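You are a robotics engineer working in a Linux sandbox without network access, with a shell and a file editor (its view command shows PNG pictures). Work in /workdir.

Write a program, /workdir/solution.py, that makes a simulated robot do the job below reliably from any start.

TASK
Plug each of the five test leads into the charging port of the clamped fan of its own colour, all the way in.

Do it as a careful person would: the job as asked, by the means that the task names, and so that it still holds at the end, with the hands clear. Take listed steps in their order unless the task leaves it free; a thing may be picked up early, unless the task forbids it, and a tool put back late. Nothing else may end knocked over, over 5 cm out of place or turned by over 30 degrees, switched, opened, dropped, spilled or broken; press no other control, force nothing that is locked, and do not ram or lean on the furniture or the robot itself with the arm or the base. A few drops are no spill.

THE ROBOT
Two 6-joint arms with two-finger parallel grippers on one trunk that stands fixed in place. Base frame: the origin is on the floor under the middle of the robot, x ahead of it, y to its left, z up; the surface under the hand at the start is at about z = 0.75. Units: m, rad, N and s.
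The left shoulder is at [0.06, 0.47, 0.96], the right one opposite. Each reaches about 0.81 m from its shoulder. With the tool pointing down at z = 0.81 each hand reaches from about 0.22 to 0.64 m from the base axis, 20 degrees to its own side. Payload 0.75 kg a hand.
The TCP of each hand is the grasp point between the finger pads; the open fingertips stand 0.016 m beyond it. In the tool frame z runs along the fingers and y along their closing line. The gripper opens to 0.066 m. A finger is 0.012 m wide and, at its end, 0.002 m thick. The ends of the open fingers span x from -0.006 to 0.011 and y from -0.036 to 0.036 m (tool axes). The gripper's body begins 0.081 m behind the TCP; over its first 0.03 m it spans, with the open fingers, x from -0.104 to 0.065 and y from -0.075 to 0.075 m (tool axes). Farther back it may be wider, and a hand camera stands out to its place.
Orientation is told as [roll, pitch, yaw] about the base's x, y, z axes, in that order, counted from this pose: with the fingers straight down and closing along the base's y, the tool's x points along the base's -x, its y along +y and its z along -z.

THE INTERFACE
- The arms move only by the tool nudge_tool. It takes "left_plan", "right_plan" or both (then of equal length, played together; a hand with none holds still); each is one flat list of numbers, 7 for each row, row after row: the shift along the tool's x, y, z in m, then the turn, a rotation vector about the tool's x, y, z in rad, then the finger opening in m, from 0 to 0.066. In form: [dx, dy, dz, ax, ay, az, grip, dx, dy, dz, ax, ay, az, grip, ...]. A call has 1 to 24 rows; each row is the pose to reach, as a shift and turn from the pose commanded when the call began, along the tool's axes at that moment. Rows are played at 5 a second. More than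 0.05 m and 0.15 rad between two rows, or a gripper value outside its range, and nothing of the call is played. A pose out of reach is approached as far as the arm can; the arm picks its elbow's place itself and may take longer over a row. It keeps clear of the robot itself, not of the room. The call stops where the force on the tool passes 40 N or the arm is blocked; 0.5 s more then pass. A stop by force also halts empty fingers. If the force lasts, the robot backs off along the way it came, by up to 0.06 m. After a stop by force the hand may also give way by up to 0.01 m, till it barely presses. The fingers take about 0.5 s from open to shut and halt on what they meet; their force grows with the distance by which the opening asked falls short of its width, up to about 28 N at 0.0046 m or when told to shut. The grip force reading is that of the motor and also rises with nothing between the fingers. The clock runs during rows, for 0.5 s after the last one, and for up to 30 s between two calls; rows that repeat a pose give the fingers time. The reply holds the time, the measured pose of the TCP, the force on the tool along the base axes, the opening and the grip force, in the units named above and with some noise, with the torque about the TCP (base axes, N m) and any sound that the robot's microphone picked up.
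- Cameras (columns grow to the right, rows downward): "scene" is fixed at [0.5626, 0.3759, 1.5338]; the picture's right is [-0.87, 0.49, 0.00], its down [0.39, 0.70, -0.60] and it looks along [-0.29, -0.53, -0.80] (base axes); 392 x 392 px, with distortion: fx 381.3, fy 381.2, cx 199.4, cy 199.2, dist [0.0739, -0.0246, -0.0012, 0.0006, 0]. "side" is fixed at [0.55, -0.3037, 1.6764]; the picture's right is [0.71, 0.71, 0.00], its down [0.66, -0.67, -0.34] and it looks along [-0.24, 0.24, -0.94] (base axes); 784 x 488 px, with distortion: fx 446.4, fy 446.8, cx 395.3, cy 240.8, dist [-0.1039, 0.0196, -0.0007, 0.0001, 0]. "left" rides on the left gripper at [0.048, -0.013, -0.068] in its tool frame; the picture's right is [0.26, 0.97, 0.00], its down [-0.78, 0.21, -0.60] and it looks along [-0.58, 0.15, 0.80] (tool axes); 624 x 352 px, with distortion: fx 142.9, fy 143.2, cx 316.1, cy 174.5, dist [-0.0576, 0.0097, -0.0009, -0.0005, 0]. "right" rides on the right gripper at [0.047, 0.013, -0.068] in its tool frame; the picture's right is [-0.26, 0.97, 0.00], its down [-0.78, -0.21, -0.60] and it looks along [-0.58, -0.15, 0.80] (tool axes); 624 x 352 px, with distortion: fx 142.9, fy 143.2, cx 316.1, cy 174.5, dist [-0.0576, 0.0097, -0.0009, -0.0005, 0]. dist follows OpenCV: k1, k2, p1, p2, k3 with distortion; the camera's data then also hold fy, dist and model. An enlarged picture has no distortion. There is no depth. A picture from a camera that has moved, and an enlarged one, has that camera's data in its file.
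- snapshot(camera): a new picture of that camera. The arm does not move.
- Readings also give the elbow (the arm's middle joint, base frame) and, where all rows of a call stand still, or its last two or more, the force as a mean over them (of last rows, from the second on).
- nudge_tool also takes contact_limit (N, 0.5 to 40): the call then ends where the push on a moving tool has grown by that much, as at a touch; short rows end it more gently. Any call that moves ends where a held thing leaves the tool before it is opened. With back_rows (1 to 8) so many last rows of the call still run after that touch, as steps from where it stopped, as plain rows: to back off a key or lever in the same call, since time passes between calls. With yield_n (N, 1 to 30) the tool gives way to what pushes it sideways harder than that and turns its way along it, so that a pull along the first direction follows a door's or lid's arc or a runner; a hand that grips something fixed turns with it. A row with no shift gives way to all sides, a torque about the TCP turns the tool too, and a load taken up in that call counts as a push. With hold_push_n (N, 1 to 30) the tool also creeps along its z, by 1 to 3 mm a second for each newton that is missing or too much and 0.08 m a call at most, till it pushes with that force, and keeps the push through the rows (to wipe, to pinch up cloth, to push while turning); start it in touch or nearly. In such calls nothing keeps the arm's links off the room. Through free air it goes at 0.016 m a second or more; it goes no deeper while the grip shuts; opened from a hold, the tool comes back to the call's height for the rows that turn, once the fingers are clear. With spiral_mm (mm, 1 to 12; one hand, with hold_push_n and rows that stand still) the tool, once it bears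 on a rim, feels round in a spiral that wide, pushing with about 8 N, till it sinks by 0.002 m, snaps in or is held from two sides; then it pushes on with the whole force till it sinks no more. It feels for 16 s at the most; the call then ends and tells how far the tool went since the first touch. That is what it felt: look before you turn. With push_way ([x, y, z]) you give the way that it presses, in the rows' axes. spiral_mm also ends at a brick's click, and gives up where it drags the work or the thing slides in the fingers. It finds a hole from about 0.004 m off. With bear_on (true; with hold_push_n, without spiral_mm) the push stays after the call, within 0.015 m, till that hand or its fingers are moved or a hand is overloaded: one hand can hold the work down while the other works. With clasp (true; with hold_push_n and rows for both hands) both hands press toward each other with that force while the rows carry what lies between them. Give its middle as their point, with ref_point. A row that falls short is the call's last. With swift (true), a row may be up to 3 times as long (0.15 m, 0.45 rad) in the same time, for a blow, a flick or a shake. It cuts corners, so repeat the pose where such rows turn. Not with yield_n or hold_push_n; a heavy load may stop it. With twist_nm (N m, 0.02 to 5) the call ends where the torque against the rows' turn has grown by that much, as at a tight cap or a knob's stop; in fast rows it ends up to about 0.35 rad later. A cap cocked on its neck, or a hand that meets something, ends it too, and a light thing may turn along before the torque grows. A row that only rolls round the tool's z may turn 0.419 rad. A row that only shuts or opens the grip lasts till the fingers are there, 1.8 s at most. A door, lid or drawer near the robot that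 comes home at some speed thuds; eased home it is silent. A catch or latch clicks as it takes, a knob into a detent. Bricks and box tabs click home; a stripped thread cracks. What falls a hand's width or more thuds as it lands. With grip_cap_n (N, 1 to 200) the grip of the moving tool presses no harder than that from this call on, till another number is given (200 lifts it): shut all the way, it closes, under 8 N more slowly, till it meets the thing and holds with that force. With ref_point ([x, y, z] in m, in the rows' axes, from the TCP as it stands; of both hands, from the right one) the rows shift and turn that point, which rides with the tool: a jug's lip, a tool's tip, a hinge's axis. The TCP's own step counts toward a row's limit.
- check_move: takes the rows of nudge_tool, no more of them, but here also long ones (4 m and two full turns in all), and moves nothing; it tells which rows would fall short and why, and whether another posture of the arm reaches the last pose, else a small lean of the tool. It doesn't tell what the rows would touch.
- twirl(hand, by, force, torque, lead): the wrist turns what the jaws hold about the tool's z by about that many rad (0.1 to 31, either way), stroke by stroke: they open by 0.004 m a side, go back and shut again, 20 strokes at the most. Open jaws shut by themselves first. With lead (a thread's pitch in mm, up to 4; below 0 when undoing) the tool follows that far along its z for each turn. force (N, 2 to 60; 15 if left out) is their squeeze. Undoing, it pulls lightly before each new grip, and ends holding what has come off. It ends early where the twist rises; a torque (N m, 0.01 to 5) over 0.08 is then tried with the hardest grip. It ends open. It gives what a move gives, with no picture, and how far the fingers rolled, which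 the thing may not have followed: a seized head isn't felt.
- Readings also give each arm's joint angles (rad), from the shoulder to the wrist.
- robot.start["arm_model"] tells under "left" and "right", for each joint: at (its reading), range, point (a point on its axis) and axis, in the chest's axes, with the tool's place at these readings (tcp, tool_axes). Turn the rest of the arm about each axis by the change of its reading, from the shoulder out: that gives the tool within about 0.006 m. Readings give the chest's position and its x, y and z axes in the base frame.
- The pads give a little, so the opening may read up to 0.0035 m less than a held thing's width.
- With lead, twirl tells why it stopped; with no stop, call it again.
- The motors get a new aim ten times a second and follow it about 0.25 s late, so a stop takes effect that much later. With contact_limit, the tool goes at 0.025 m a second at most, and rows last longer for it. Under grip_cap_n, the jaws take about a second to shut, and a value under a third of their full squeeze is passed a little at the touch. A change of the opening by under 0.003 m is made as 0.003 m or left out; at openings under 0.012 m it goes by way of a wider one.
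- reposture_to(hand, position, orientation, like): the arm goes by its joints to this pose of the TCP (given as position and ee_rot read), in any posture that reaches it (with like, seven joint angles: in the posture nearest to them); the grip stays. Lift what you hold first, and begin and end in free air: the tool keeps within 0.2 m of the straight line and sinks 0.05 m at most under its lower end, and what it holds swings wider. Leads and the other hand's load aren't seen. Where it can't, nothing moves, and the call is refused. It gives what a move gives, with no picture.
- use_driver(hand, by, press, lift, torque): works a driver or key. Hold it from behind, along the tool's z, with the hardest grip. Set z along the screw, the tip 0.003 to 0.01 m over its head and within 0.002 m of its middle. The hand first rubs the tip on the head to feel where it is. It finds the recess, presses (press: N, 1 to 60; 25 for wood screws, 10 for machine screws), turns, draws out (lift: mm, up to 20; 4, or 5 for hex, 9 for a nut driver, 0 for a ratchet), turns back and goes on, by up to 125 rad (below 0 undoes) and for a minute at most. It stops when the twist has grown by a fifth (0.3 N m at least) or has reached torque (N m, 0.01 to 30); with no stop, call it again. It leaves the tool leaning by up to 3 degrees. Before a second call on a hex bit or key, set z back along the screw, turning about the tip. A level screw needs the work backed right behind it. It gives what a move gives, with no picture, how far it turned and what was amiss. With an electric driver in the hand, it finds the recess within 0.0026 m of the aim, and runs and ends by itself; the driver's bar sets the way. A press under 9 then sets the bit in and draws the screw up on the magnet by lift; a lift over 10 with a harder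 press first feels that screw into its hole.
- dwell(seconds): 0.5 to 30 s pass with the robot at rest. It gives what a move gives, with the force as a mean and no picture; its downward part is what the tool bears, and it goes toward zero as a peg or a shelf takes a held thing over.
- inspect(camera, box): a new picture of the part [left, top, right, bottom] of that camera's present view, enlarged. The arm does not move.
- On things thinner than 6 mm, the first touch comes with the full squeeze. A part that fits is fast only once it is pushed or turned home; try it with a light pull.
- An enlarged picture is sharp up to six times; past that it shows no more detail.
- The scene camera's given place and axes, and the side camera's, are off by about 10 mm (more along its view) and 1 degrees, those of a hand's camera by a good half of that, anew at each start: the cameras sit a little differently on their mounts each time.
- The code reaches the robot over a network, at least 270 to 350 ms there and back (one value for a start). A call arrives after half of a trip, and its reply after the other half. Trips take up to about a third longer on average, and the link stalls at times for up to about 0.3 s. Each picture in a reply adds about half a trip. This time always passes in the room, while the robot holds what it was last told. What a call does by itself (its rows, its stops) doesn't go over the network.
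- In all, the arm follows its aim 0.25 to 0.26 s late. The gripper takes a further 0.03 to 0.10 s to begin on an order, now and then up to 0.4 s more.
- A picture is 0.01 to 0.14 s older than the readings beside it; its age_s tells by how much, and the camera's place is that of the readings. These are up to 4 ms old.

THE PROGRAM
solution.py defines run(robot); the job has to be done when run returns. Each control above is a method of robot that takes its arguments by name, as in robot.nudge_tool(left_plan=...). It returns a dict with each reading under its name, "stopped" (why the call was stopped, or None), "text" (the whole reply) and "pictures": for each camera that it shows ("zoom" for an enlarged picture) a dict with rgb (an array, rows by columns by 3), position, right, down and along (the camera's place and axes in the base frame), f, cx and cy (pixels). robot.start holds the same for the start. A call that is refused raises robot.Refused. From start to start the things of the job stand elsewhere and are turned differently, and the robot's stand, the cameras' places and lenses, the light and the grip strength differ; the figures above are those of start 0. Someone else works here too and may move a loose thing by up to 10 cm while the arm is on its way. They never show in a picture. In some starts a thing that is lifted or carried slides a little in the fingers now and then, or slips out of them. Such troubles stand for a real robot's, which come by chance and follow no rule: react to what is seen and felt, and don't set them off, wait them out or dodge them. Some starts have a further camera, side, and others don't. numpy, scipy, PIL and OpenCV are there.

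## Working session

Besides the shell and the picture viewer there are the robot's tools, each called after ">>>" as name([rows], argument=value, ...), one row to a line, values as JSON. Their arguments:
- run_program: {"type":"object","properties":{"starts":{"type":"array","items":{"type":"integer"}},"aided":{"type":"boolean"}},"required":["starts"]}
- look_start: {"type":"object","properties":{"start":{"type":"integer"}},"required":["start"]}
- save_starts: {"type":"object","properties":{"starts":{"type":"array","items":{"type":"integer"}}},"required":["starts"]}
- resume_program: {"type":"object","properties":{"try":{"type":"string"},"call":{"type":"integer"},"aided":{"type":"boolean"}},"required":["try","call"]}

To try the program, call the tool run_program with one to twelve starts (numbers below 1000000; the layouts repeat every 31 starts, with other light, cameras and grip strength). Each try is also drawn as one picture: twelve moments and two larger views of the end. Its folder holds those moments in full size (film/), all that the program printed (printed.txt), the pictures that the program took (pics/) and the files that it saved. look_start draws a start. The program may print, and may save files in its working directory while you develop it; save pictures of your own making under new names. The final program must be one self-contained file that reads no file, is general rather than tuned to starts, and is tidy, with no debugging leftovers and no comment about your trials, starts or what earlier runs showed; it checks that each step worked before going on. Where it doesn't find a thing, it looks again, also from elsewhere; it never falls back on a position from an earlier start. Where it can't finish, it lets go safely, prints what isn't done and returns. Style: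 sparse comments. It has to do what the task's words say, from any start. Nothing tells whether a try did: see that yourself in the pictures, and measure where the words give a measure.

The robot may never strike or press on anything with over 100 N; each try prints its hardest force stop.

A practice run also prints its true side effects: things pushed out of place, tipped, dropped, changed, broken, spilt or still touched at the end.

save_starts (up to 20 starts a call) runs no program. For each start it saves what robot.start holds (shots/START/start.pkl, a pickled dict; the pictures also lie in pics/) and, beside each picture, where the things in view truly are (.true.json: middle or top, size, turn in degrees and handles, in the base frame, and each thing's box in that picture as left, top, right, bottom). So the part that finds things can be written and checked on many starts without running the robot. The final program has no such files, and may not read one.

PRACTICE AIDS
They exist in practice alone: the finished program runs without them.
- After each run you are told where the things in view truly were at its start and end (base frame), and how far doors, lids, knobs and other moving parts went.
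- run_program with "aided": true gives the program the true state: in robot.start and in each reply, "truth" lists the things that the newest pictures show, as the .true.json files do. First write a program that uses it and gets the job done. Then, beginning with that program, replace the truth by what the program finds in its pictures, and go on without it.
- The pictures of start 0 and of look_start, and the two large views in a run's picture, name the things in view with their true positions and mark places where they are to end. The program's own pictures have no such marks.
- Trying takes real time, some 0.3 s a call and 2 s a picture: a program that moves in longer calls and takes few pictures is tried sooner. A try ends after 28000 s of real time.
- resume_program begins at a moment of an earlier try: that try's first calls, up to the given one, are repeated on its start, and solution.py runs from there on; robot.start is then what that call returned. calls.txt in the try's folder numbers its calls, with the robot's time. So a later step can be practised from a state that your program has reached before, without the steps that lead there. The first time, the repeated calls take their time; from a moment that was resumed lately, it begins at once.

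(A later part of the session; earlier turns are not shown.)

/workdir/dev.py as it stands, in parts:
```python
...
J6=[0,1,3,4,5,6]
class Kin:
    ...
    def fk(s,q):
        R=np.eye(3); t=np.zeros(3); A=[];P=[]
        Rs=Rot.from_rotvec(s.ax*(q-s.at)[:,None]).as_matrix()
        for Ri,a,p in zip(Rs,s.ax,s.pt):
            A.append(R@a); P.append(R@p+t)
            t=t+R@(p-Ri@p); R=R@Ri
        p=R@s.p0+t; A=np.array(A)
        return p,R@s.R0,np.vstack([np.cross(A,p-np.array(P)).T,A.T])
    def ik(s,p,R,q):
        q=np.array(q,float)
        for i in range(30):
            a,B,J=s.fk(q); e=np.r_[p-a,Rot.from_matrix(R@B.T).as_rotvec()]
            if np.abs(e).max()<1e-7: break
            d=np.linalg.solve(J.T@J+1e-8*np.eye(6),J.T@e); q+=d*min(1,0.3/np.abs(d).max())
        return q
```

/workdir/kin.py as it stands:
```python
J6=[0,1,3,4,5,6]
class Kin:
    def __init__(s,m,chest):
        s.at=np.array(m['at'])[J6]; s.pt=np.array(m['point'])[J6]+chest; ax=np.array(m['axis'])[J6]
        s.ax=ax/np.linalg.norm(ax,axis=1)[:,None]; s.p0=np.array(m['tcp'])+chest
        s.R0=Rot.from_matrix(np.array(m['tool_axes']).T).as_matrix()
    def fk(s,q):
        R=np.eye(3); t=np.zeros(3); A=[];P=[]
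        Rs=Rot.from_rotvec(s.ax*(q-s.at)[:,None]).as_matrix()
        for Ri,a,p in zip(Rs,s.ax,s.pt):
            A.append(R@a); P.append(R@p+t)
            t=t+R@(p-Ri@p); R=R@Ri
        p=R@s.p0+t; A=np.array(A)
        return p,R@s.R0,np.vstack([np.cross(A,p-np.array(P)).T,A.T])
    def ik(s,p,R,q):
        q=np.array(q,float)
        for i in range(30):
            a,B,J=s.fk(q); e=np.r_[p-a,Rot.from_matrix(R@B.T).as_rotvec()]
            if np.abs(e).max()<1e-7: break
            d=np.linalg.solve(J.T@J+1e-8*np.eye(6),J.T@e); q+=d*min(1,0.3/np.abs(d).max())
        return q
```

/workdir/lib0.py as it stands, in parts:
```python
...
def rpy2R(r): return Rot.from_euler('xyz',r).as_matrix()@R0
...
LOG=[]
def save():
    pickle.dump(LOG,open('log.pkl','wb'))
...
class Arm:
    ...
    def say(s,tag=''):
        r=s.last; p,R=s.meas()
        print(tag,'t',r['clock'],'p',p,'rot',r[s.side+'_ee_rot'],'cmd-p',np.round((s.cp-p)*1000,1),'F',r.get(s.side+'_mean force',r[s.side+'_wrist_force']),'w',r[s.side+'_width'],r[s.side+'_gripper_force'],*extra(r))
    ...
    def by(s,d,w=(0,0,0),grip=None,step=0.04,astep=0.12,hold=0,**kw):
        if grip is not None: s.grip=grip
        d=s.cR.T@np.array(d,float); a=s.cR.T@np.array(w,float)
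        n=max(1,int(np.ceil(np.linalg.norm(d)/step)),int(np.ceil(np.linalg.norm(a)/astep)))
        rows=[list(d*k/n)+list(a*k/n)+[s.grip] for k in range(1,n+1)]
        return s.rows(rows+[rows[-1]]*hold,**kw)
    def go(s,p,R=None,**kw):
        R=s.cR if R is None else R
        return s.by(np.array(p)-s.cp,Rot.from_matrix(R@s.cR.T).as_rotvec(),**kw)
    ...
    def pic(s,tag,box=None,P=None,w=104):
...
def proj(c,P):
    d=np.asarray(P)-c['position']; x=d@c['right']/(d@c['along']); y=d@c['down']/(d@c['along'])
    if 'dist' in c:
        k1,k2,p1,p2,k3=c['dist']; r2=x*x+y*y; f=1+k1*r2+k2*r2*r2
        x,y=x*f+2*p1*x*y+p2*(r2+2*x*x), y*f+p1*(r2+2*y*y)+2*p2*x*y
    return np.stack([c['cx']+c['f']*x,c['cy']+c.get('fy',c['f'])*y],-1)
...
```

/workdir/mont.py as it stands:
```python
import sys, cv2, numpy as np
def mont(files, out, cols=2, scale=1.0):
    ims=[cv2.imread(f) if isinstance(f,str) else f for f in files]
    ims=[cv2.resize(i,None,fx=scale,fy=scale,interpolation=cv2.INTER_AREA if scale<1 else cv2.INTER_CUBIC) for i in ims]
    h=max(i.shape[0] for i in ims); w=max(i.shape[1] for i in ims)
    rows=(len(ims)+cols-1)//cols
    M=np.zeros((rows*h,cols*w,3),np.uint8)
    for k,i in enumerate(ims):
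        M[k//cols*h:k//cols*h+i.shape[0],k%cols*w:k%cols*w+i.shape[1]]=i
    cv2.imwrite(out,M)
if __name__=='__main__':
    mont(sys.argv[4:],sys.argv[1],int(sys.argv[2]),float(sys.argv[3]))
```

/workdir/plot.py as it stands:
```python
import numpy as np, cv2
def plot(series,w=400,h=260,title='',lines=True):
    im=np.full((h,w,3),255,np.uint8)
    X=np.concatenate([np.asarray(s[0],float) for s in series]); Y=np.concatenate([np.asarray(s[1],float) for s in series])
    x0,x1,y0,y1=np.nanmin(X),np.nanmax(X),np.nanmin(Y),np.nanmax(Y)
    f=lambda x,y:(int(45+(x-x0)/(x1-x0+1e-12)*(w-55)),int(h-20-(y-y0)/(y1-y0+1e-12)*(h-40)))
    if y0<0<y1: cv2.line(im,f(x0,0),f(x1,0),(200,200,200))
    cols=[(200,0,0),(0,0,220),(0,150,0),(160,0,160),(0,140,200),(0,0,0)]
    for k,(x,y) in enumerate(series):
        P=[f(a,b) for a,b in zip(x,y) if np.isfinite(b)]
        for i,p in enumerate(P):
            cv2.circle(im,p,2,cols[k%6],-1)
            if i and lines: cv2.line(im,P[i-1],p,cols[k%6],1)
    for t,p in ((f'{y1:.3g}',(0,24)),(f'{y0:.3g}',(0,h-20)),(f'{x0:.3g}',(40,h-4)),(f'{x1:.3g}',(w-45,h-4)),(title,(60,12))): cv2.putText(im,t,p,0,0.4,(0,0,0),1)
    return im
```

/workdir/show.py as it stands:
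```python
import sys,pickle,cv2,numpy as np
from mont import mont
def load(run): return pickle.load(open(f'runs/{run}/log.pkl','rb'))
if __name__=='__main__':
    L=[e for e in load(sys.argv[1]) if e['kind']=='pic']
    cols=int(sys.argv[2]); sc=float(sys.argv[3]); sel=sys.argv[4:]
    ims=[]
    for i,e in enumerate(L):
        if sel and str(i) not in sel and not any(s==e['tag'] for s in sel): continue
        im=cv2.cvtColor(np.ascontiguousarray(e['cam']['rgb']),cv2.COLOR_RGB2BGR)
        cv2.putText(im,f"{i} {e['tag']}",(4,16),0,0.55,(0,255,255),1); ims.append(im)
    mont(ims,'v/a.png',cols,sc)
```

View /workdir/v/a.png

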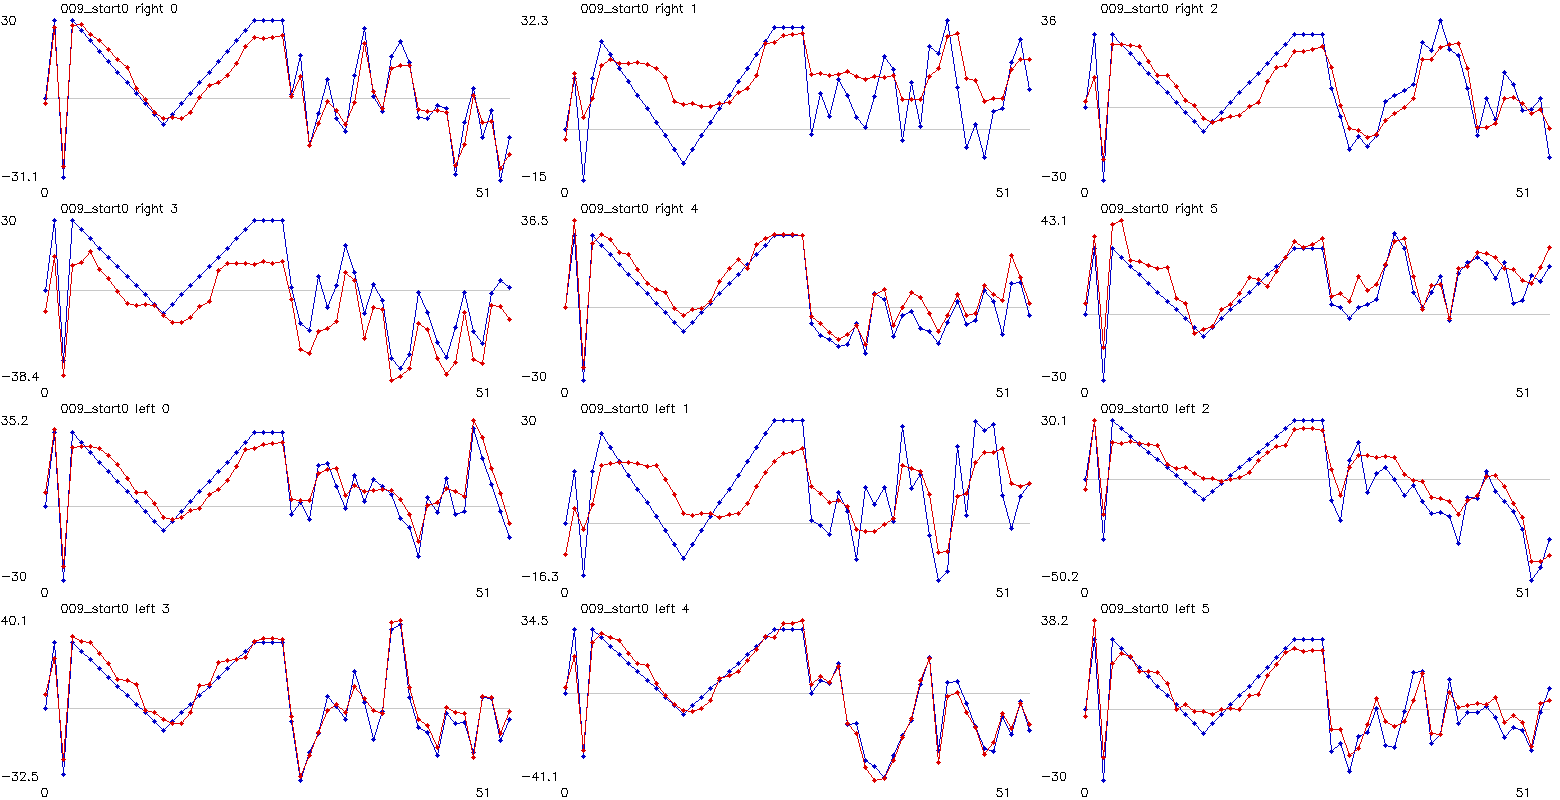

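```bash
cd /workdir; cat lib0.py kin.py > solution.py; cat >> solution.py <<'E'
def run(robot):
    rng=np.random.default_rng(0)
    LOG.append(dict(kind='start',r={k:v for k,v in robot.start.items() if k!='pictures'}))
    for side,y in (('right',-0.16),):
        A=Arm(robot,side); K=Kin(robot.start['arm_model'][side],np.array([0,0,0.96]))
        R=rpy2R([0,-0.35,0])
        A.go([0.34,y,0.85],R,hold=1)
        def goq(q,**kw):
            p,R,_=K.fk(q); A.go(p,R,**kw)
        q0=K.ik(A.cp,A.cR,np.array(A.last[side+'_joint angles'])[J6])
        for rep in range(2):
          for k in np.r_[np.linspace(0,0.045,46),np.linspace(0.045,0,46)]:
            goq(q0+k*np.array([1,1,-1,1,1,1]))
        for i in range(10): A.by([0,0,0])
        for i in range(20): goq(q0+np.array([0,0,0,0,0,0.004*(i+1)]))
    save()
E
cat > an1.py <<'E'
from dev import *
from show import load
from plot import plot
from mont import mont
import sys
ims=[]
for run in sys.argv[1:]:
  L=load(run); st=L[0]['r']
  for side in ['right']:
    K=Kin(st['arm_model'][side],np.array([0,0,0.96]))
    M=[e for e in L if e['kind']=='move' and e['side']==side]
    qm=np.array([np.array(e['r'][side+'_joint angles'])[J6] for e in M])
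    qi=np.array([K.ik(np.array(e['r'][side+'_position']),rpy2R(e['r'][side+'_ee_rot']),q) for e,q in zip(M,qm)])
    qc=np.array([K.ik(e['cp'],e['cR'],q) for e,q in zip(M,qm)])
    n=np.arange(len(qc))
    for j in range(6): ims.append(plot([(n,1000*(qc[:,j]-qc[0,j])),(n,1000*(qm[:,j]-qc[0,j]))],w=780,h=260,title=f'{run} {side} {j}'))
mont(ims[:12],'v/a.png',2,1)
E
```

```text
(no output)
```

>>> run_program(starts=[0], aided=true)

```text
start 0: the program ran to its end; ended at 219 s after 215 calls; force stops 0; side effects: none; picture: runs/010_start0/film.png
truly, at the start (base frame, m): black test lead middle [0.352, 0.086, 0.753]; black plug middle [0.348, 0.068, 0.754], turned -86.0 degrees; pink test lead middle [0.351, -0.006, 0.753]; pink plug middle [0.348, -0.033, 0.754], turned -86.0 degrees; white test lead middle [0.351, -0.095, 0.753]; white plug middle [0.348, -0.134, 0.754], turned -94.0 degrees; blue test lead middle [0.355, -0.18, 0.753]; blue plug middle [0.36, -0.218, 0.754], turned -90.0 degrees; yellow test lead middle [0.359, -0.237, 0.753]; yellow plug middle [0.376, -0.251, 0.754], turned -93.0 degrees
truly, at the end (base frame, m): black test lead middle [0.352, 0.086, 0.753]; black plug middle [0.348, 0.068, 0.754], turned -86.0 degrees; pink test lead middle [0.351, -0.006, 0.753]; pink plug middle [0.348, -0.033, 0.754], turned -86.0 degrees; white test lead middle [0.351, -0.095, 0.753]; white plug middle [0.348, -0.134, 0.754], turned -94.0 degrees; blue test lead middle [0.355, -0.18, 0.753]; blue plug middle [0.36, -0.218, 0.754], turned -90.0 degrees; yellow test lead middle [0.359, -0.237, 0.753]; yellow plug middle [0.376, -0.251, 0.754], turned -93.0 degrees
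```

```bash
cd /workdir; python3 an1.py $(ls runs | tail -1)
```

```text
(no output)
```

View /workdir/v/a.png

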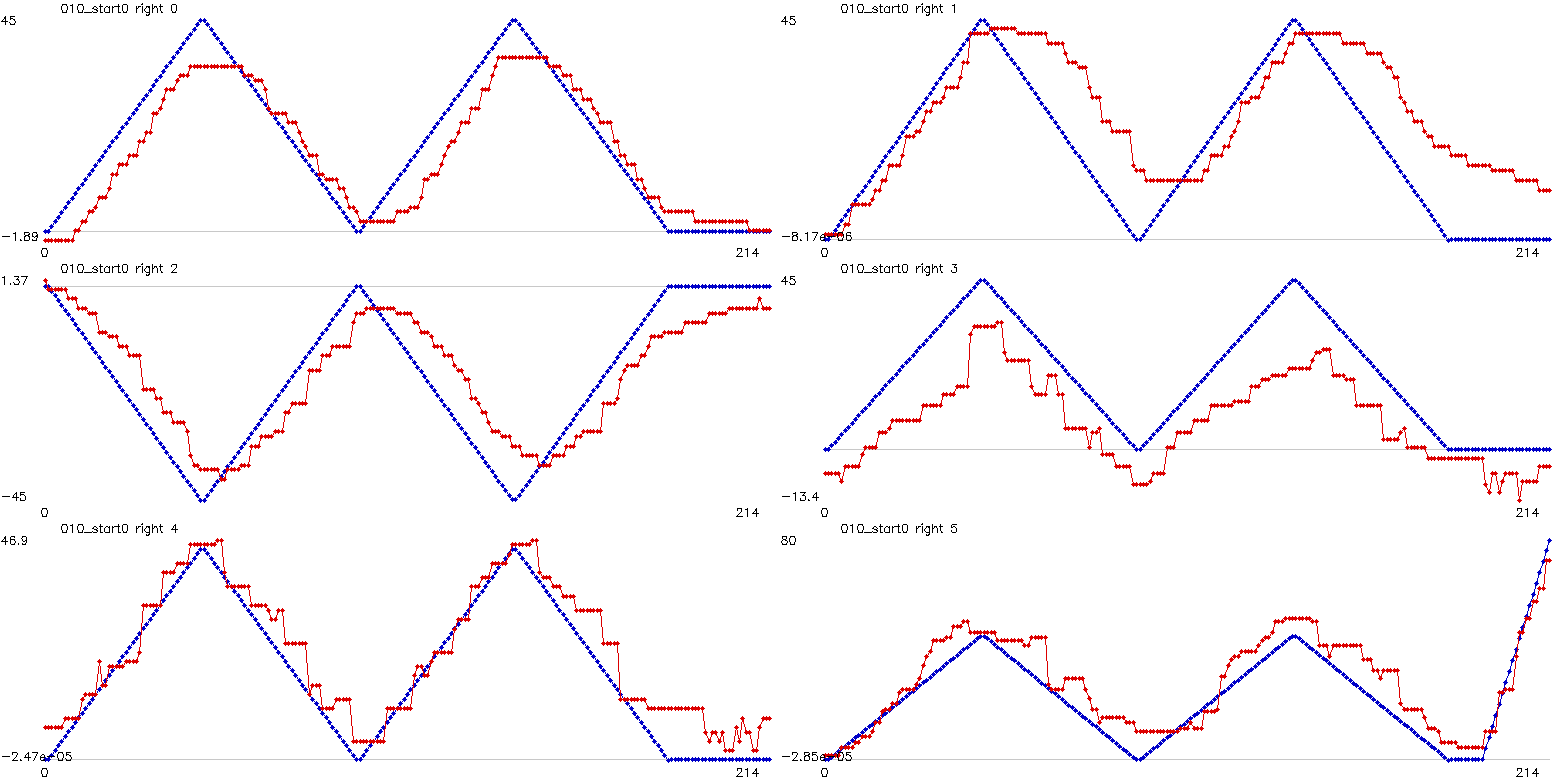

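```bash
cd /workdir
cat lib0.py kin.py > solution.py; cat >> solution.py <<'E'
def run(robot):
    LOG.append(dict(kind='start',r={k:v for k,v in robot.start.items() if k!='pictures'}))
    G=np.array(sorted([t['corners'][0] for t in robot.start['truth'] if 'lead' in t['name']],key=lambda p:p[1]))
    print(G)
    plugs=np.array([t['centre'] for t in robot.start['truth'] if 'plug' in t['name']])
    for side,ks,sg in (('right',[0,1,2],-1),('left',[4,3,2],1)):
        O=Arm(robot,'left' if side=='right' else 'right')
        if side=='right': O.go([0.3,0.36,1.05])
        A=Arm(robot,side) if side=='right' else Bk
        Bk=O
        for k in ks:
          for dx,dz,pitch in ((-0.10,0.075,-0.3),(-0.13,0.11,-0.15)) :
            A.go([G[k][0]+dx,G[k][1],G[k][2]+dz],rpy2R([0,pitch,0]),hold=3); A.say('v')
            tag=f'{side}{k}_{dz}'
            A.pic(tag)
            for j in (k-1,k,k+1):
                if 0<=j<5: A.pic(tag+f'p{j}',P=G[j]+[-0.035,-0.008,0.04],w=156)
        A.go([0.3,sg*0.36,1.05],rpy2R([0,0,0]))
    save()
E
```

```text
(no output)
```

>>> run_program(starts=[0,8], aided=true)

```text
start 0: the program ran to its end; ended at 54 s after 59 calls; force stops 0; side effects: none; picture: runs/011_start0/film.png
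truly, at the start (base frame, m): black test lead middle [0.352, 0.086, 0.753]; black plug middle [0.348, 0.068, 0.754], turned -86.0 degrees; pink test lead middle [0.351, -0.006, 0.753]; pink plug middle [0.348, -0.033, 0.754], turned -86.0 degrees; white test lead middle [0.351, -0.095, 0.753]; white plug middle [0.348, -0.134, 0.754], turned -94.0 degrees; blue test lead middle [0.355, -0.18, 0.753]; blue plug middle [0.36, -0.218, 0.754], turned -90.0 degrees; yellow test lead middle [0.359, -0.237, 0.753]; yellow plug middle [0.376, -0.251, 0.754], turned -93.0 degrees
truly, at the end (base frame, m): black test lead middle [0.352, 0.086, 0.753]; black plug middle [0.348, 0.068, 0.754], turned -86.0 degrees; pink test lead middle [0.351, -0.006, 0.753]; pink plug middle [0.348, -0.033, 0.754], turned -86.0 degrees; white test lead middle [0.351, -0.095, 0.753]; white plug middle [0.348, -0.134, 0.754], turned -94.0 degrees; blue test lead middle [0.355, -0.18, 0.753]; blue plug middle [0.36, -0.218, 0.754], turned -90.0 degrees; yellow test lead middle [0.359, -0.237, 0.753]; yellow plug middle [0.376, -0.251, 0.754], turned -93.0 degrees
[[ 0.453 -0.24   0.758]
 [ 0.453 -0.16   0.758]
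 [ 0.453 -0.08   0.758]
 [ 0.453  0.     0.758]
 [ 0.453  0.08   0.758]]
v t 5.2 p [ 0.3574 -0.238   0.837 ] rot [0.005, -0.31, -0.007] cmd-p [-4.4 -2.  -4. ] F [1.43, 0.94, 2.48] w 0.066 0.0
v t 8.3 p [ 0.3215 -0.2439  0.8623] rot [-0.012, -0.14, -0.002] cmd-p [1.5 3.9 5.7] F [-0.86, -0.99, -4.12] w 0.066 0.1
v t 11.8 p [ 0.3526 -0.1643  0.834 ] rot [-0.007, -0.3, -0.005] cmd-p [ 0.4  4.3 -1. ] F [-3.17, -5.03, 1.27] w 0.066 0.0
v t 15.4 p [ 0.3227 -0.1659  0.8609] rot [-0.021, -0.143, 0.0] cmd-p [0.3 5.9 7.1] F [-0.44, -0.89, -4.05] w 0.066 0.0
v t 19.3 p [ 0.3543 -0.0841  0.8329] rot [-0.009, -0.298, 0.0] cmd-p [-1.3  4.1  0.1] F [-3.63, -6.7, 0.76] w 0.066 0.1
v t 23.0 p [ 0.3249 -0.0854  0.8562] rot [-0.033, -0.147, 0.0] cmd-p [-1.9  5.4 11.8] F [0.08, -0.65, -4.07] w 0.066 0.0
v t 30.6 p [0.3531 0.0826 0.8356] rot [-0.005, -0.295, 0.002] cmd-p [-0.1 -2.6 -2.6] F [-3.59, 6.65, 0.87] w 0.066 0.0
v t 33.8 p [0.3224 0.0846 0.86  ] rot [0.015, -0.136, 0.003] cmd-p [ 0.6 -4.6  8. ] F [-0.28, 0.78, -4.04] w 0.066 0.1
v t 37.2 p [0.3538 0.0005 0.8351] rot [0.0, -0.295, -0.003] cmd-p [-0.8 -0.5 -2.1] F [-3.94, 9.1, 0.67] w 0.066 0.1
v t 40.9 p [0.3233 0.0042 0.8565] rot [0.017, -0.141, 0.002] cmd-p [-0.3 -4.2 11.5] F [0.27, 0.1, -3.58] w 0.066 0.0
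v t 44.8 p [ 0.3537 -0.0791  0.8351] rot [-0.002, -0.293, 0.009] cmd-p [-0.7 -0.9 -2.1] F [-5.74, 13.5, 0.35] w 0.066 0.1
v t 48.4 p [ 0.3241 -0.0747  0.8561] rot [0.019, -0.145, 0.005] cmd-p [-1.1 -5.3 11.9] F [0.07, 0.48, -2.84] w 0.066 0.1

start 8: the program ran to its end; ended at 59 s after 59 calls; force stops 0; side effects: none; picture: runs/011_start8/film.png
truly, at the start (base frame, m): black test lead middle [0.352, 0.166, 0.753]; black plug middle [0.353, 0.131, 0.754], turned -89.0 degrees; pink test lead middle [0.347, 0.106, 0.753]; pink plug middle [0.323, 0.088, 0.754], turned -83.0 degrees; white test lead middle [0.348, 0.011, 0.753]; white plug middle [0.335, -0.017, 0.754], turned -82.0 degrees; blue test lead middle [0.346, -0.066, 0.753]; blue plug middle [0.322, -0.093, 0.754], turned -83.0 degrees; yellow test lead middle [0.354, -0.15, 0.753]; yellow plug middle [0.361, -0.179, 0.754], turned -88.0 degrees
truly, at the end (base frame, m): black test lead middle [0.352, 0.166, 0.753]; black plug middle [0.353, 0.131, 0.754], turned -89.0 degrees; pink test lead middle [0.347, 0.106, 0.753]; pink plug middle [0.323, 0.088, 0.754], turned -83.0 degrees; white test lead middle [0.348, 0.011, 0.753]; white plug middle [0.335, -0.017, 0.754], turned -82.0 degrees; blue test lead middle [0.346, -0.066, 0.753]; blue plug middle [0.322, -0.093, 0.754], turned -83.0 degrees; yellow test lead middle [0.354, -0.15, 0.753]; yellow plug middle [0.361, -0.179, 0.754], turned -88.0 degrees
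[[ 0.453 -0.14   0.758]
 [ 0.453 -0.06   0.758]
 [ 0.453  0.02   0.758]
 [ 0.453  0.1    0.758]
 [ 0.453  0.18   0.758]]
v t 4.5 p [ 0.3561 -0.139   0.8389] rot [0.014, -0.304, -0.007] cmd-p [-3.1 -1.  -5.9] F [1.03, 0.45, 2.43] w 0.066 0.0
v t 8.1 p [ 0.3222 -0.144   0.8606] rot [-0.016, -0.143, -0.007] cmd-p [0.8 4.  7.4] F [-0.42, -0.31, -4.08] w 0.066 0.1
v t 11.8 p [ 0.3542 -0.0616  0.8341] rot [-0.004, -0.298, 0.005] cmd-p [-1.2  1.6 -1.1] F [-3.46, -7.34, 0.89] w 0.066 0.1
v t 16.1 p [ 0.3238 -0.0645  0.8577] rot [-0.027, -0.145, -0.003] cmd-p [-0.8  4.5 10.3] F [-0.09, -0.62, -4.12] w 0.066 0.0
v t 20.5 p [0.3549 0.0169 0.834 ] rot [-0.007, -0.304, 0.002] cmd-p [-1.9  3.1 -1. ] F [-4.2, -9.91, 0.64] w 0.066 0.1
v t 24.7 p [0.3248 0.0153 0.8548] rot [-0.024, -0.148, -0.004] cmd-p [-1.8  4.7 13.2] F [0.76, 1.25, -3.95] w 0.066 0.0
v t 33.2 p [0.3521 0.1828 0.8349] rot [0.004, -0.297, 0.0] cmd-p [ 0.9 -2.8 -1.9] F [-2.84, 4.57, 1.41] w 0.066 0.0
v t 36.9 p [0.322  0.1836 0.862 ] rot [0.012, -0.141, 0.007] cmd-p [ 1.  -3.6  6. ] F [-0.04, -0.24, -4.12] w 0.066 0.0
v t 40.8 p [0.3541 0.1022 0.8351] rot [0.002, -0.298, 0.0] cmd-p [-1.1 -2.2 -2.1] F [-2.58, 5.03, 1.74] w 0.066 0.1
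v t 45.0 p [0.3228 0.1041 0.8594] rot [0.016, -0.14, 0.007] cmd-p [ 0.2 -4.1  8.6] F [-0.15, -0.13, -3.86] w 0.066 0.0
v t 49.4 p [0.3541 0.0229 0.8339] rot [0.007, -0.295, 0.0] cmd-p [-1.1 -2.9 -0.9] F [-3.03, 7.27, 1.25] w 0.066 0.0
v t 53.5 p [0.3235 0.025  0.8564] rot [0.023, -0.14, 0.002] cmd-p [-0.5 -5.  11.6] F [0.24, -0.46, -4.0] w 0.066 0.1
```

```bash
cd /workdir; python3 show.py 011_start8 3 0.85 6 7 8 9 10 11 12 13 28 29 30 31
```

```text
(no output)
```

View /workdir/v/a.png

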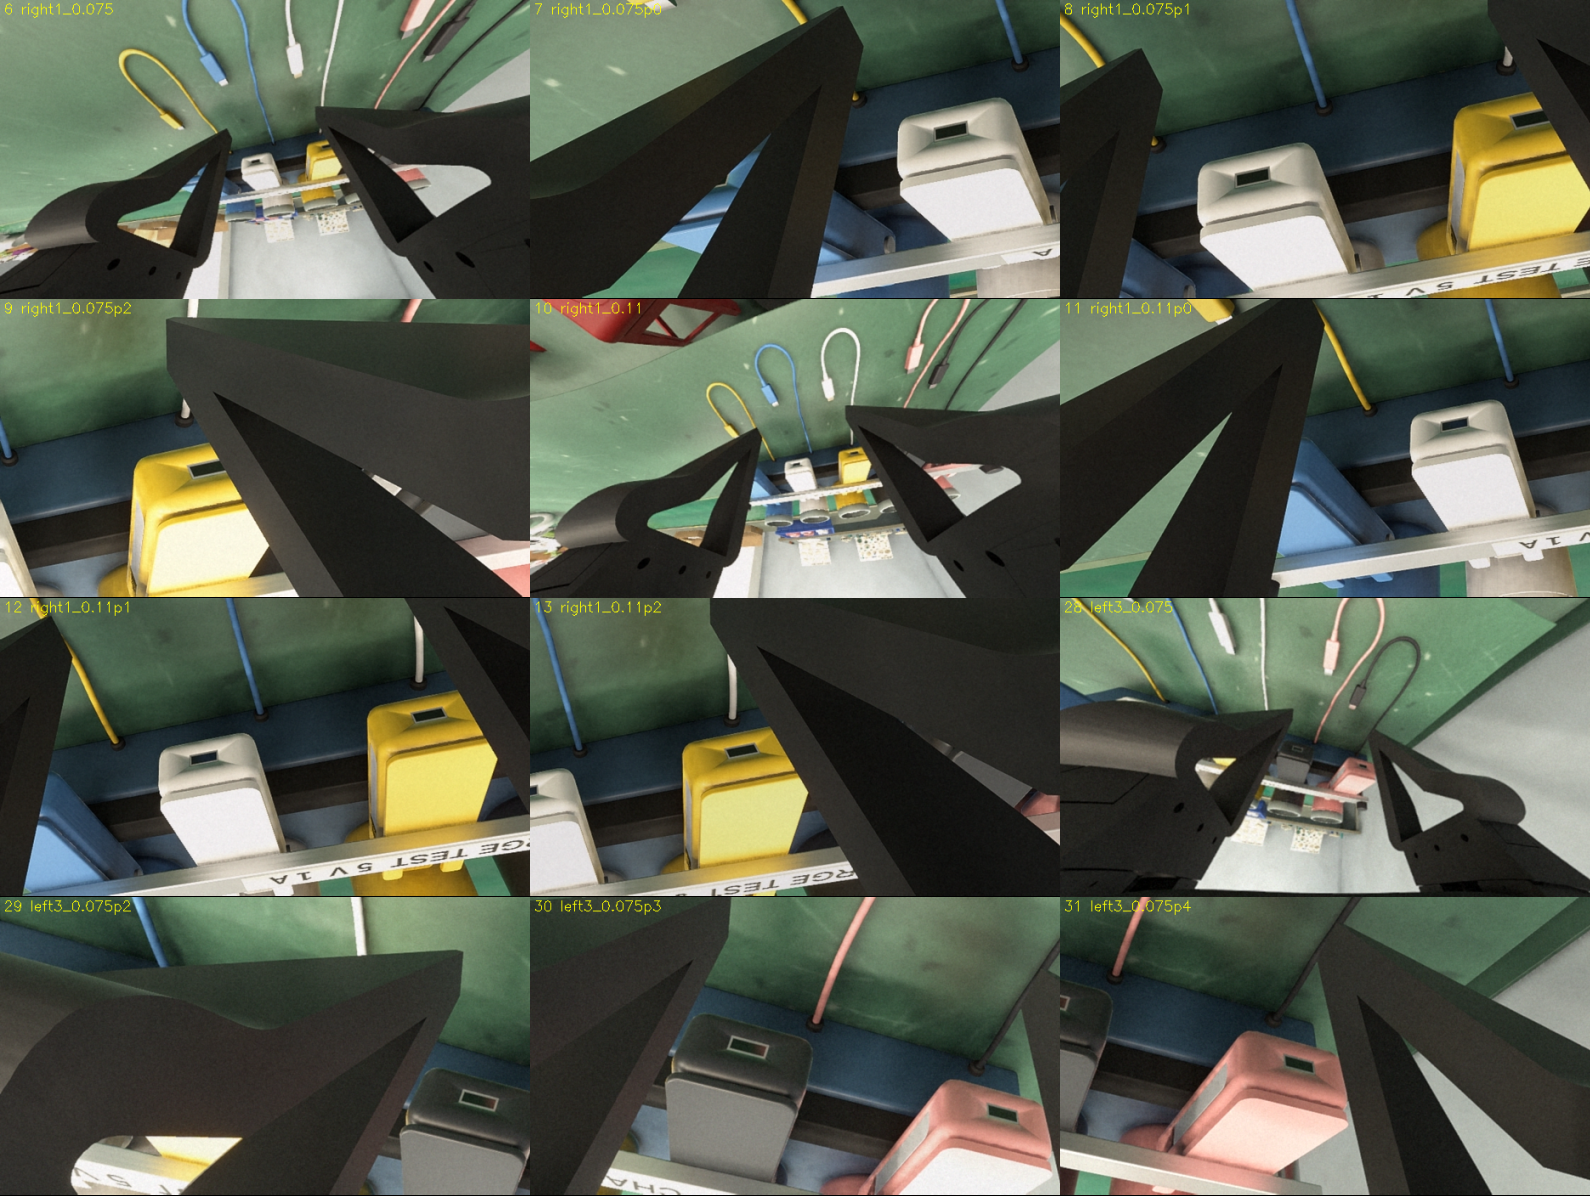

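```bash
cd /workdir; cat lib0.py kin.py > solution.py; cat >> solution.py <<'E'
def run(robot):
    rng=np.random.default_rng(1)
    LOG.append(dict(kind='start',r={k:v for k,v in robot.start.items() if k!='pictures'}))
    G=np.array(sorted([t['corners'][0] for t in robot.start['truth'] if 'lead' in t['name']],key=lambda p:p[1]))
    Ar={s:Arm(robot,s) for s in ('left','right')}
    Ar['left'].go([0.3,0.36,1.05])
    for side,k,sg in (('right',1,-1),('left',4,1)):
        A=Ar[side]; P=G[k]+[-0.05,-0.016,0.061]
        c=P+[-0.04,0,0.018]
        A.go(c+[-0.02,0,0.03],rpy2R([0,-0.35,0]),hold=1)
        for i in range(16):
            d=rng.uniform(-1,1,3)*[0.006,0.008,0.008]
            if i>=12: d=d+[0,0,0.03]
            A.go(c+d,rpy2R([0,-0.35,0]),hold=2)
            A.pic(f'{side}{k}',P=P,w=104)
        A.go([0.3,sg*0.36,1.05],rpy2R([0,0,0]))
    save()
E
cat > portfit.py <<'E'
from scipy.special import erf
from scipy.optimize import least_squares
PA,PB,PW=0.0046,0.0019,0.0006
def quad(c,P,a,b,R=np.eye(3)):
    return proj(c,P+np.array([[0,-a,-b],[0,a,-b],[0,a,b],[0,-a,b]])@R.T)
def inside(Q,X,s):
    E=np.roll(Q,-1,0)-Q; N=np.stack([-E[:,1],E[:,0]],1)/np.linalg.norm(E,axis=1)[:,None]
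    N*=np.sign(((Q.mean(0)-Q)*N).sum(1))[:,None]
    D=X@N.T-(Q*N).sum(1)
    S=0.5*(1+erf(D/(s*1.4142)))
    return (S[:,0]+S[:,2]-1)*(S[:,1]+S[:,3]-1),D
def find_port(c,P,rad):
    g=cv2.GaussianBlur(np.sqrt(c['rgb'].astype(np.float32).max(2)),(0,0),1.0)
    best=(-1,)
    for sc in (0.85,0.92,1,1.08,1.17):
        Qi=quad(c,P,PA*sc,PB*sc); Qo=quad(c,P,(PA+PW)*sc,(PB+PW)*sc); o=np.floor(Qo.min(0)-2).astype(int); sz=np.ceil(Qo.max(0)+3).astype(int)-o
        X=np.stack(np.meshgrid(np.arange(sz[0]),np.arange(sz[1])),-1).reshape(-1,2)+o
        Mi=inside(Qi,X,1.0)[0].reshape(sz[1],sz[0]).astype(np.float32); Mo=inside(Qo,X,0.5)[0].reshape(sz[1],sz[0])
        S=cv2.matchTemplate(g,1-Mi,cv2.TM_CCOEFF_NORMED,mask=(Mo>0.5).astype(np.float32)); S[~np.isfinite(S)]=0
        yy,xx=np.indices(S.shape); S[np.hypot(xx-o[0],yy-o[1])>rad]=0
        _,v,_,l=cv2.minMaxLoc(S)
        if v>best[0]: best=(v,Qi+l-o,sc)
    return best
def fit_quad(c,Q0):
    img=c['rgb'].astype(float); U=np.array([[-1,-1],[1,-1],[1,1],[-1,1]],float)
    def outer(Q,w,m=1):
        H=cv2.getPerspectiveTransform((U*[PA,PB]*1000).astype(np.float32),Q.astype(np.float32))
        a,b=np.linalg.lstsq(np.c_[U*[PA,PB],np.ones(4)],Q,rcond=None)[0][:2]
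        return Q+U[:,:1]*a*w*m+U[:,1:]*b*w*m
    x=np.r_[Q0.ravel(),1.5,PW*1000]
    for it in range(2):
        Q=x[:8].reshape(4,2); Qo=outer(Q,PW); o=np.floor(Qo.min(0)-6).astype(int); e=np.ceil(Qo.max(0)+7).astype(int)
        if (o<0).any() or e[0]>img.shape[1] or e[1]>img.shape[0]: return None
        X=np.stack(np.meshgrid(np.arange(o[0],e[0]),np.arange(o[1],e[1])),-1).reshape(-1,2)
        D=inside(Qo,X,1)[1]; k=(D.min(1)>-4)&(inside(Q,X,1)[1].min(1)<6); X=X[k]; side=np.eye(4)[D[k].argmin(1)]; Y=img[X[:,1],X[:,0]]
        def res(x):
            Q=x[:8].reshape(4,2); Mi=inside(Q,X,x[8])[0]; Mo=inside(outer(Q,x[9]/1000),X,x[8])[0]
            A=np.c_[side*Mi[:,None],Mo-Mi,side*(1-Mo)[:,None]]
            return (A@np.linalg.lstsq(A,Y,rcond=None)[0]-Y).ravel()
        s=least_squares(res,x,max_nfev=15); x=s.x
    return x[:8].reshape(4,2),x[8],x[9],np.sqrt(np.mean(s.fun**2))
E
cat lib0.py kin.py portfit.py > dev.py
```

```text
(no output)
```

>>> run_program(starts=[0,4,7], aided=true)

```text
start 0: the program ran to its end; ended at 73 s after 69 calls; force stops 0; side effects: none; picture: runs/012_start0/film.png
truly, at the start (base frame, m): black test lead middle [0.352, 0.086, 0.753]; black plug middle [0.348, 0.068, 0.754], turned -86.0 degrees; pink test lead middle [0.351, -0.006, 0.753]; pink plug middle [0.348, -0.033, 0.754], turned -86.0 degrees; white test lead middle [0.351, -0.095, 0.753]; white plug middle [0.348, -0.134, 0.754], turned -94.0 degrees; blue test lead middle [0.355, -0.18, 0.753]; blue plug middle [0.36, -0.218, 0.754], turned -90.0 degrees; yellow test lead middle [0.359, -0.237, 0.753]; yellow plug middle [0.376, -0.251, 0.754], turned -93.0 degrees
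truly, at the end (base frame, m): black test lead middle [0.352, 0.086, 0.753]; black plug middle [0.348, 0.068, 0.754], turned -86.0 degrees; pink test lead middle [0.351, -0.006, 0.753]; pink plug middle [0.348, -0.033, 0.754], turned -86.0 degrees; white test lead middle [0.351, -0.095, 0.753]; white plug middle [0.348, -0.134, 0.754], turned -94.0 degrees; blue test lead middle [0.355, -0.18, 0.753]; blue plug middle [0.36, -0.218, 0.754], turned -90.0 degrees; yellow test lead middle [0.359, -0.237, 0.753]; yellow plug middle [0.376, -0.251, 0.754], turned -93.0 degrees

start 4: the program ran to its end; ended at 79 s after 69 calls; force stops 0; side effects: none; picture: runs/012_start4/film.png
truly, at the start (base frame, m): black test lead middle [0.401, 0.178, 0.753]; black plug middle [0.397, 0.153, 0.754], turned -87.0 degrees; pink test lead middle [0.409, 0.112, 0.753]; pink plug middle [0.419, 0.093, 0.754], turned -94.0 degrees; white test lead middle [0.411, 0.025, 0.753]; white plug middle [0.43, 0.001, 0.754], turned -95.0 degrees; blue test lead middle [0.415, -0.077, 0.753]; blue plug middle [0.444, -0.113, 0.754], turned -95.0 degrees; yellow test lead middle [0.412, -0.147, 0.753]; yellow plug middle [0.434, -0.167, 0.754], turned -84.0 degrees
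truly, at the end (base frame, m): black test lead middle [0.401, 0.178, 0.753]; black plug middle [0.397, 0.153, 0.754], turned -87.0 degrees; pink test lead middle [0.409, 0.112, 0.753]; pink plug middle [0.419, 0.093, 0.754], turned -94.0 degrees; white test lead middle [0.411, 0.025, 0.753]; white plug middle [0.43, 0.001, 0.754], turned -95.0 degrees; blue test lead middle [0.415, -0.077, 0.753]; blue plug middle [0.444, -0.113, 0.754], turned -95.0 degrees; yellow test lead middle [0.412, -0.147, 0.753]; yellow plug middle [0.434, -0.167, 0.754], turned -84.0 degrees

start 7: the program ran to its end; ended at 73 s after 69 calls; force stops 0; side effects: none; picture: runs/012_start7/film.png
truly, at the start (base frame, m): black test lead middle [0.297, 0.117, 0.753]; black plug middle [0.276, 0.078, 0.754], turned -93.0 degrees; pink test lead middle [0.31, 0.045, 0.753]; pink plug middle [0.329, 0.021, 0.754], turned -89.0 degrees; white test lead middle [0.313, -0.02, 0.753]; white plug middle [0.333, -0.037, 0.754], turned -89.0 degrees; blue test lead middle [0.302, -0.112, 0.753]; blue plug middle [0.302, -0.139, 0.754], turned -92.0 degrees; yellow test lead middle [0.317, -0.229, 0.753]; yellow plug middle [0.345, -0.27, 0.754], turned -86.0 degrees
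truly, at the end (base frame, m): black test lead middle [0.297, 0.117, 0.753]; black plug middle [0.276, 0.078, 0.754], turned -93.0 degrees; pink test lead middle [0.31, 0.045, 0.753]; pink plug middle [0.329, 0.021, 0.754], turned -89.0 degrees; white test lead middle [0.313, -0.02, 0.753]; white plug middle [0.333, -0.037, 0.754], turned -89.0 degrees; blue test lead middle [0.302, -0.112, 0.753]; blue plug middle [0.302, -0.139, 0.754], turned -92.0 degrees; yellow test lead middle [0.317, -0.229, 0.753]; yellow plug middle [0.345, -0.27, 0.754], turned -86.0 degrees
```

```bash
cd /workdir; cat > an2.py <<'E'
from dev import *
from show import load
from mont import mont
import sys
ims=[]; out={}
for run in sys.argv[1:]:
  L=load(run); st=L[0]['r']
  G=np.array(sorted([t['corners'][0] for t in st['truth'] if 'lead' in t['name']],key=lambda p:p[1]))
  for side,k in (('right',1),('left',4)):
    P=G[k]+[-0.05,-0.016,0.061]; obs=[]
    for i,e in enumerate([e for e in L if e['kind']=='pic' and e['side']==side]):
        c=e['cam']; v,Q,sc=find_port(c,P,220); f=fit_quad(c,Q) if v>0.7 else None
        im=cv2.cvtColor(c['rgb'],cv2.COLOR_RGB2BGR)
        if f: obs.append((e,f)); cv2.polylines(im,[np.round(f[0]*16).astype(np.int32)],True,(0,0,255),1,16,4)
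        if i in(0,13): ims.append(im)
    out[run,side]=obs
    def res(x):
        r=[]
        for e,f in obs:
            c=dict(e['cam']); Rc=np.array([c['right'],c['down'],c['along']]).T@Rot.from_rotvec(x[3:6]).as_matrix(); c['right'],c['down'],c['along']=Rc.T
            r.append(quad(c,x[:3],x[6],x[7],Rot.from_rotvec(x[8:11]).as_matrix())-f[0])
        return np.array(r)
    s=least_squares(lambda x:res(x).ravel(),np.r_[P,0,0,0,PA,PB,0,0,0],loss='soft_l1',x_scale=0.01); r=res(s.x)
    print(run,side,len(obs),'dP',(s.x[:3]-P)*1000,'rot',np.degrees(s.x[3:6]).round(1),'ab',s.x[6:8]*1000,'prot',np.degrees(s.x[8:]).round(1),'sig %.2f w %.2f rms %.1f'%tuple(np.median([f[1:] for e,f in obs],0)))
    print('   centre res mm u',(r.mean(1)[:,0]*0.13).round(2),'\n                 v',(r.mean(1)[:,1]*0.13).round(2),'\n   shape',(r-r.mean(1,keepdims=True)).std().round(2))
pickle.dump(out,open('v/obs12.pkl','wb'))
mont(ims,'v/a.png',4,0.62)
E
time python3 an2.py 012_start0 012_start4 012_start7
```

```text
012_start0 right 16 dP [-6.2387  3.8527 -2.2375] rot [-0.7 -0.6 -3.6] ab [4.8487 2.1632] prot [ -0.4 -11.5   0.6] sig 0.96 w 0.78 rms 4.9
   centre res mm u [ 0.28  0.01  0.01  0.02  0.08 -0.07 -0.08 -0.01  0.02 -0.25 -0.    0.   -0.1  -0.08  0.06  0.19] 
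                 v [ 0.02 -0.02 -0.07 -0.05  0.15 -0.01  0.04  0.1  -0.15  0.09 -0.17  0.08  0.11 -0.01 -0.05 -0.11] 
   shape 0.37
012_start0 left 16 dP [ 6.1084 -9.5516 -7.4194] rot [ 3.5  4.4 -5.2] ab [4.7952 2.0017] prot [-2.  -7.3 -0.5] sig 0.77 w 0.72 rms 5.8
   centre res mm u [ 0.3  -0.18  0.1   0.02  0.21 -0.04  0.01 -0.17  0.04 -0.06 -0.06  0.12 -0.08 -0.01 -0.03 -0.02] 
                 v [ 0.08  0.02  0.02 -0.05  0.23 -0.02 -0.16  0.14  0.09 -0.14 -0.18  0.12 -0.28  0.05 -0.06  0.04] 
   shape 0.19
012_start4 right 16 dP [ -0.6248 -17.068   -0.8212] rot [-5.  -1.9 -4.2] ab [4.6882 1.8618] prot [-2.6 -4.2 -2. ] sig 0.66 w 0.73 rms 8.0
   centre res mm u [ 0.03 -0.27 -0.06  0.03  0.06 -0.07  0.09 -0.    0.06  0.09  0.08  0.03  0.12 -0.04 -0.13 -0.14] 
                 v [-0.08 -0.06  0.07 -0.04 -0.09  0.1   0.15  0.26 -0.04  0.03 -0.11 -0.1   0.05  0.08 -0.01 -0.05] 
   shape 0.3
012_start4 left 16 dP [ 1.964   4.3816 -3.0207] rot [ 1.1  2.4 -2.8] ab [4.7712 1.9285] prot [ 0.6 -5.7  1. ] sig 1.01 w 0.74 rms 4.6
   centre res mm u [ 0.14 -0.03 -0.04 -0.2  -0.07  0.17  0.06  0.06  0.09 -0.12 -0.06 -0.02 -0.01  0.03 -0.17  0.13] 
                 v [-0.06  0.14 -0.06 -0.06  0.03 -0.14  0.02  0.09 -0.02 -0.   -0.07  0.18  0.02  0.02 -0.06  0.04] 
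   shape 0.23
012_start7 right 16 dP [-7.2153  2.0617 -6.5191] rot [-1.3  0.9 -4.1] ab [4.784  2.2169] prot [ -1.2 -13.4  -0.6] sig 1.20 w 0.76 rms 4.4
   centre res mm u [ 0.02 -0.23 -0.07  0.1   0.16 -0.05 -0.05  0.15  0.04 -0.02 -0.02  0.19 -0.04 -0.05 -0.06 -0.04] 
                 v [-0.07 -0.13  0.21  0.    0.05  0.05  0.06  0.08 -0.17 -0.01 -0.12  0.01  0.12 -0.03 -0.07 -0.01] 
   shape 0.53
012_start7 left 16 dP [-4.8792 11.9705 10.3171] rot [-4.4  0.9  0.3] ab [4.6865 1.8125] prot [ 1.9 -3.7  1.6] sig 0.78 w 0.73 rms 5.0
   centre res mm u [-0.32 -0.01 -0.04  0.07 -0.12 -0.02  0.15  0.15  0.09  0.07 -0.22 -0.37  0.17  0.09  0.01 -0.06] 
                 v [ 0.05 -0.02  0.03 -0.04 -0.25 -0.14  0.09 -0.31  0.09 -0.08  0.11  0.24  0.22 -0.11 -0.04  0.06] 
   shape 0.2
real	1m50.772s
user	3m18.551s
sys	0m0.958s
```

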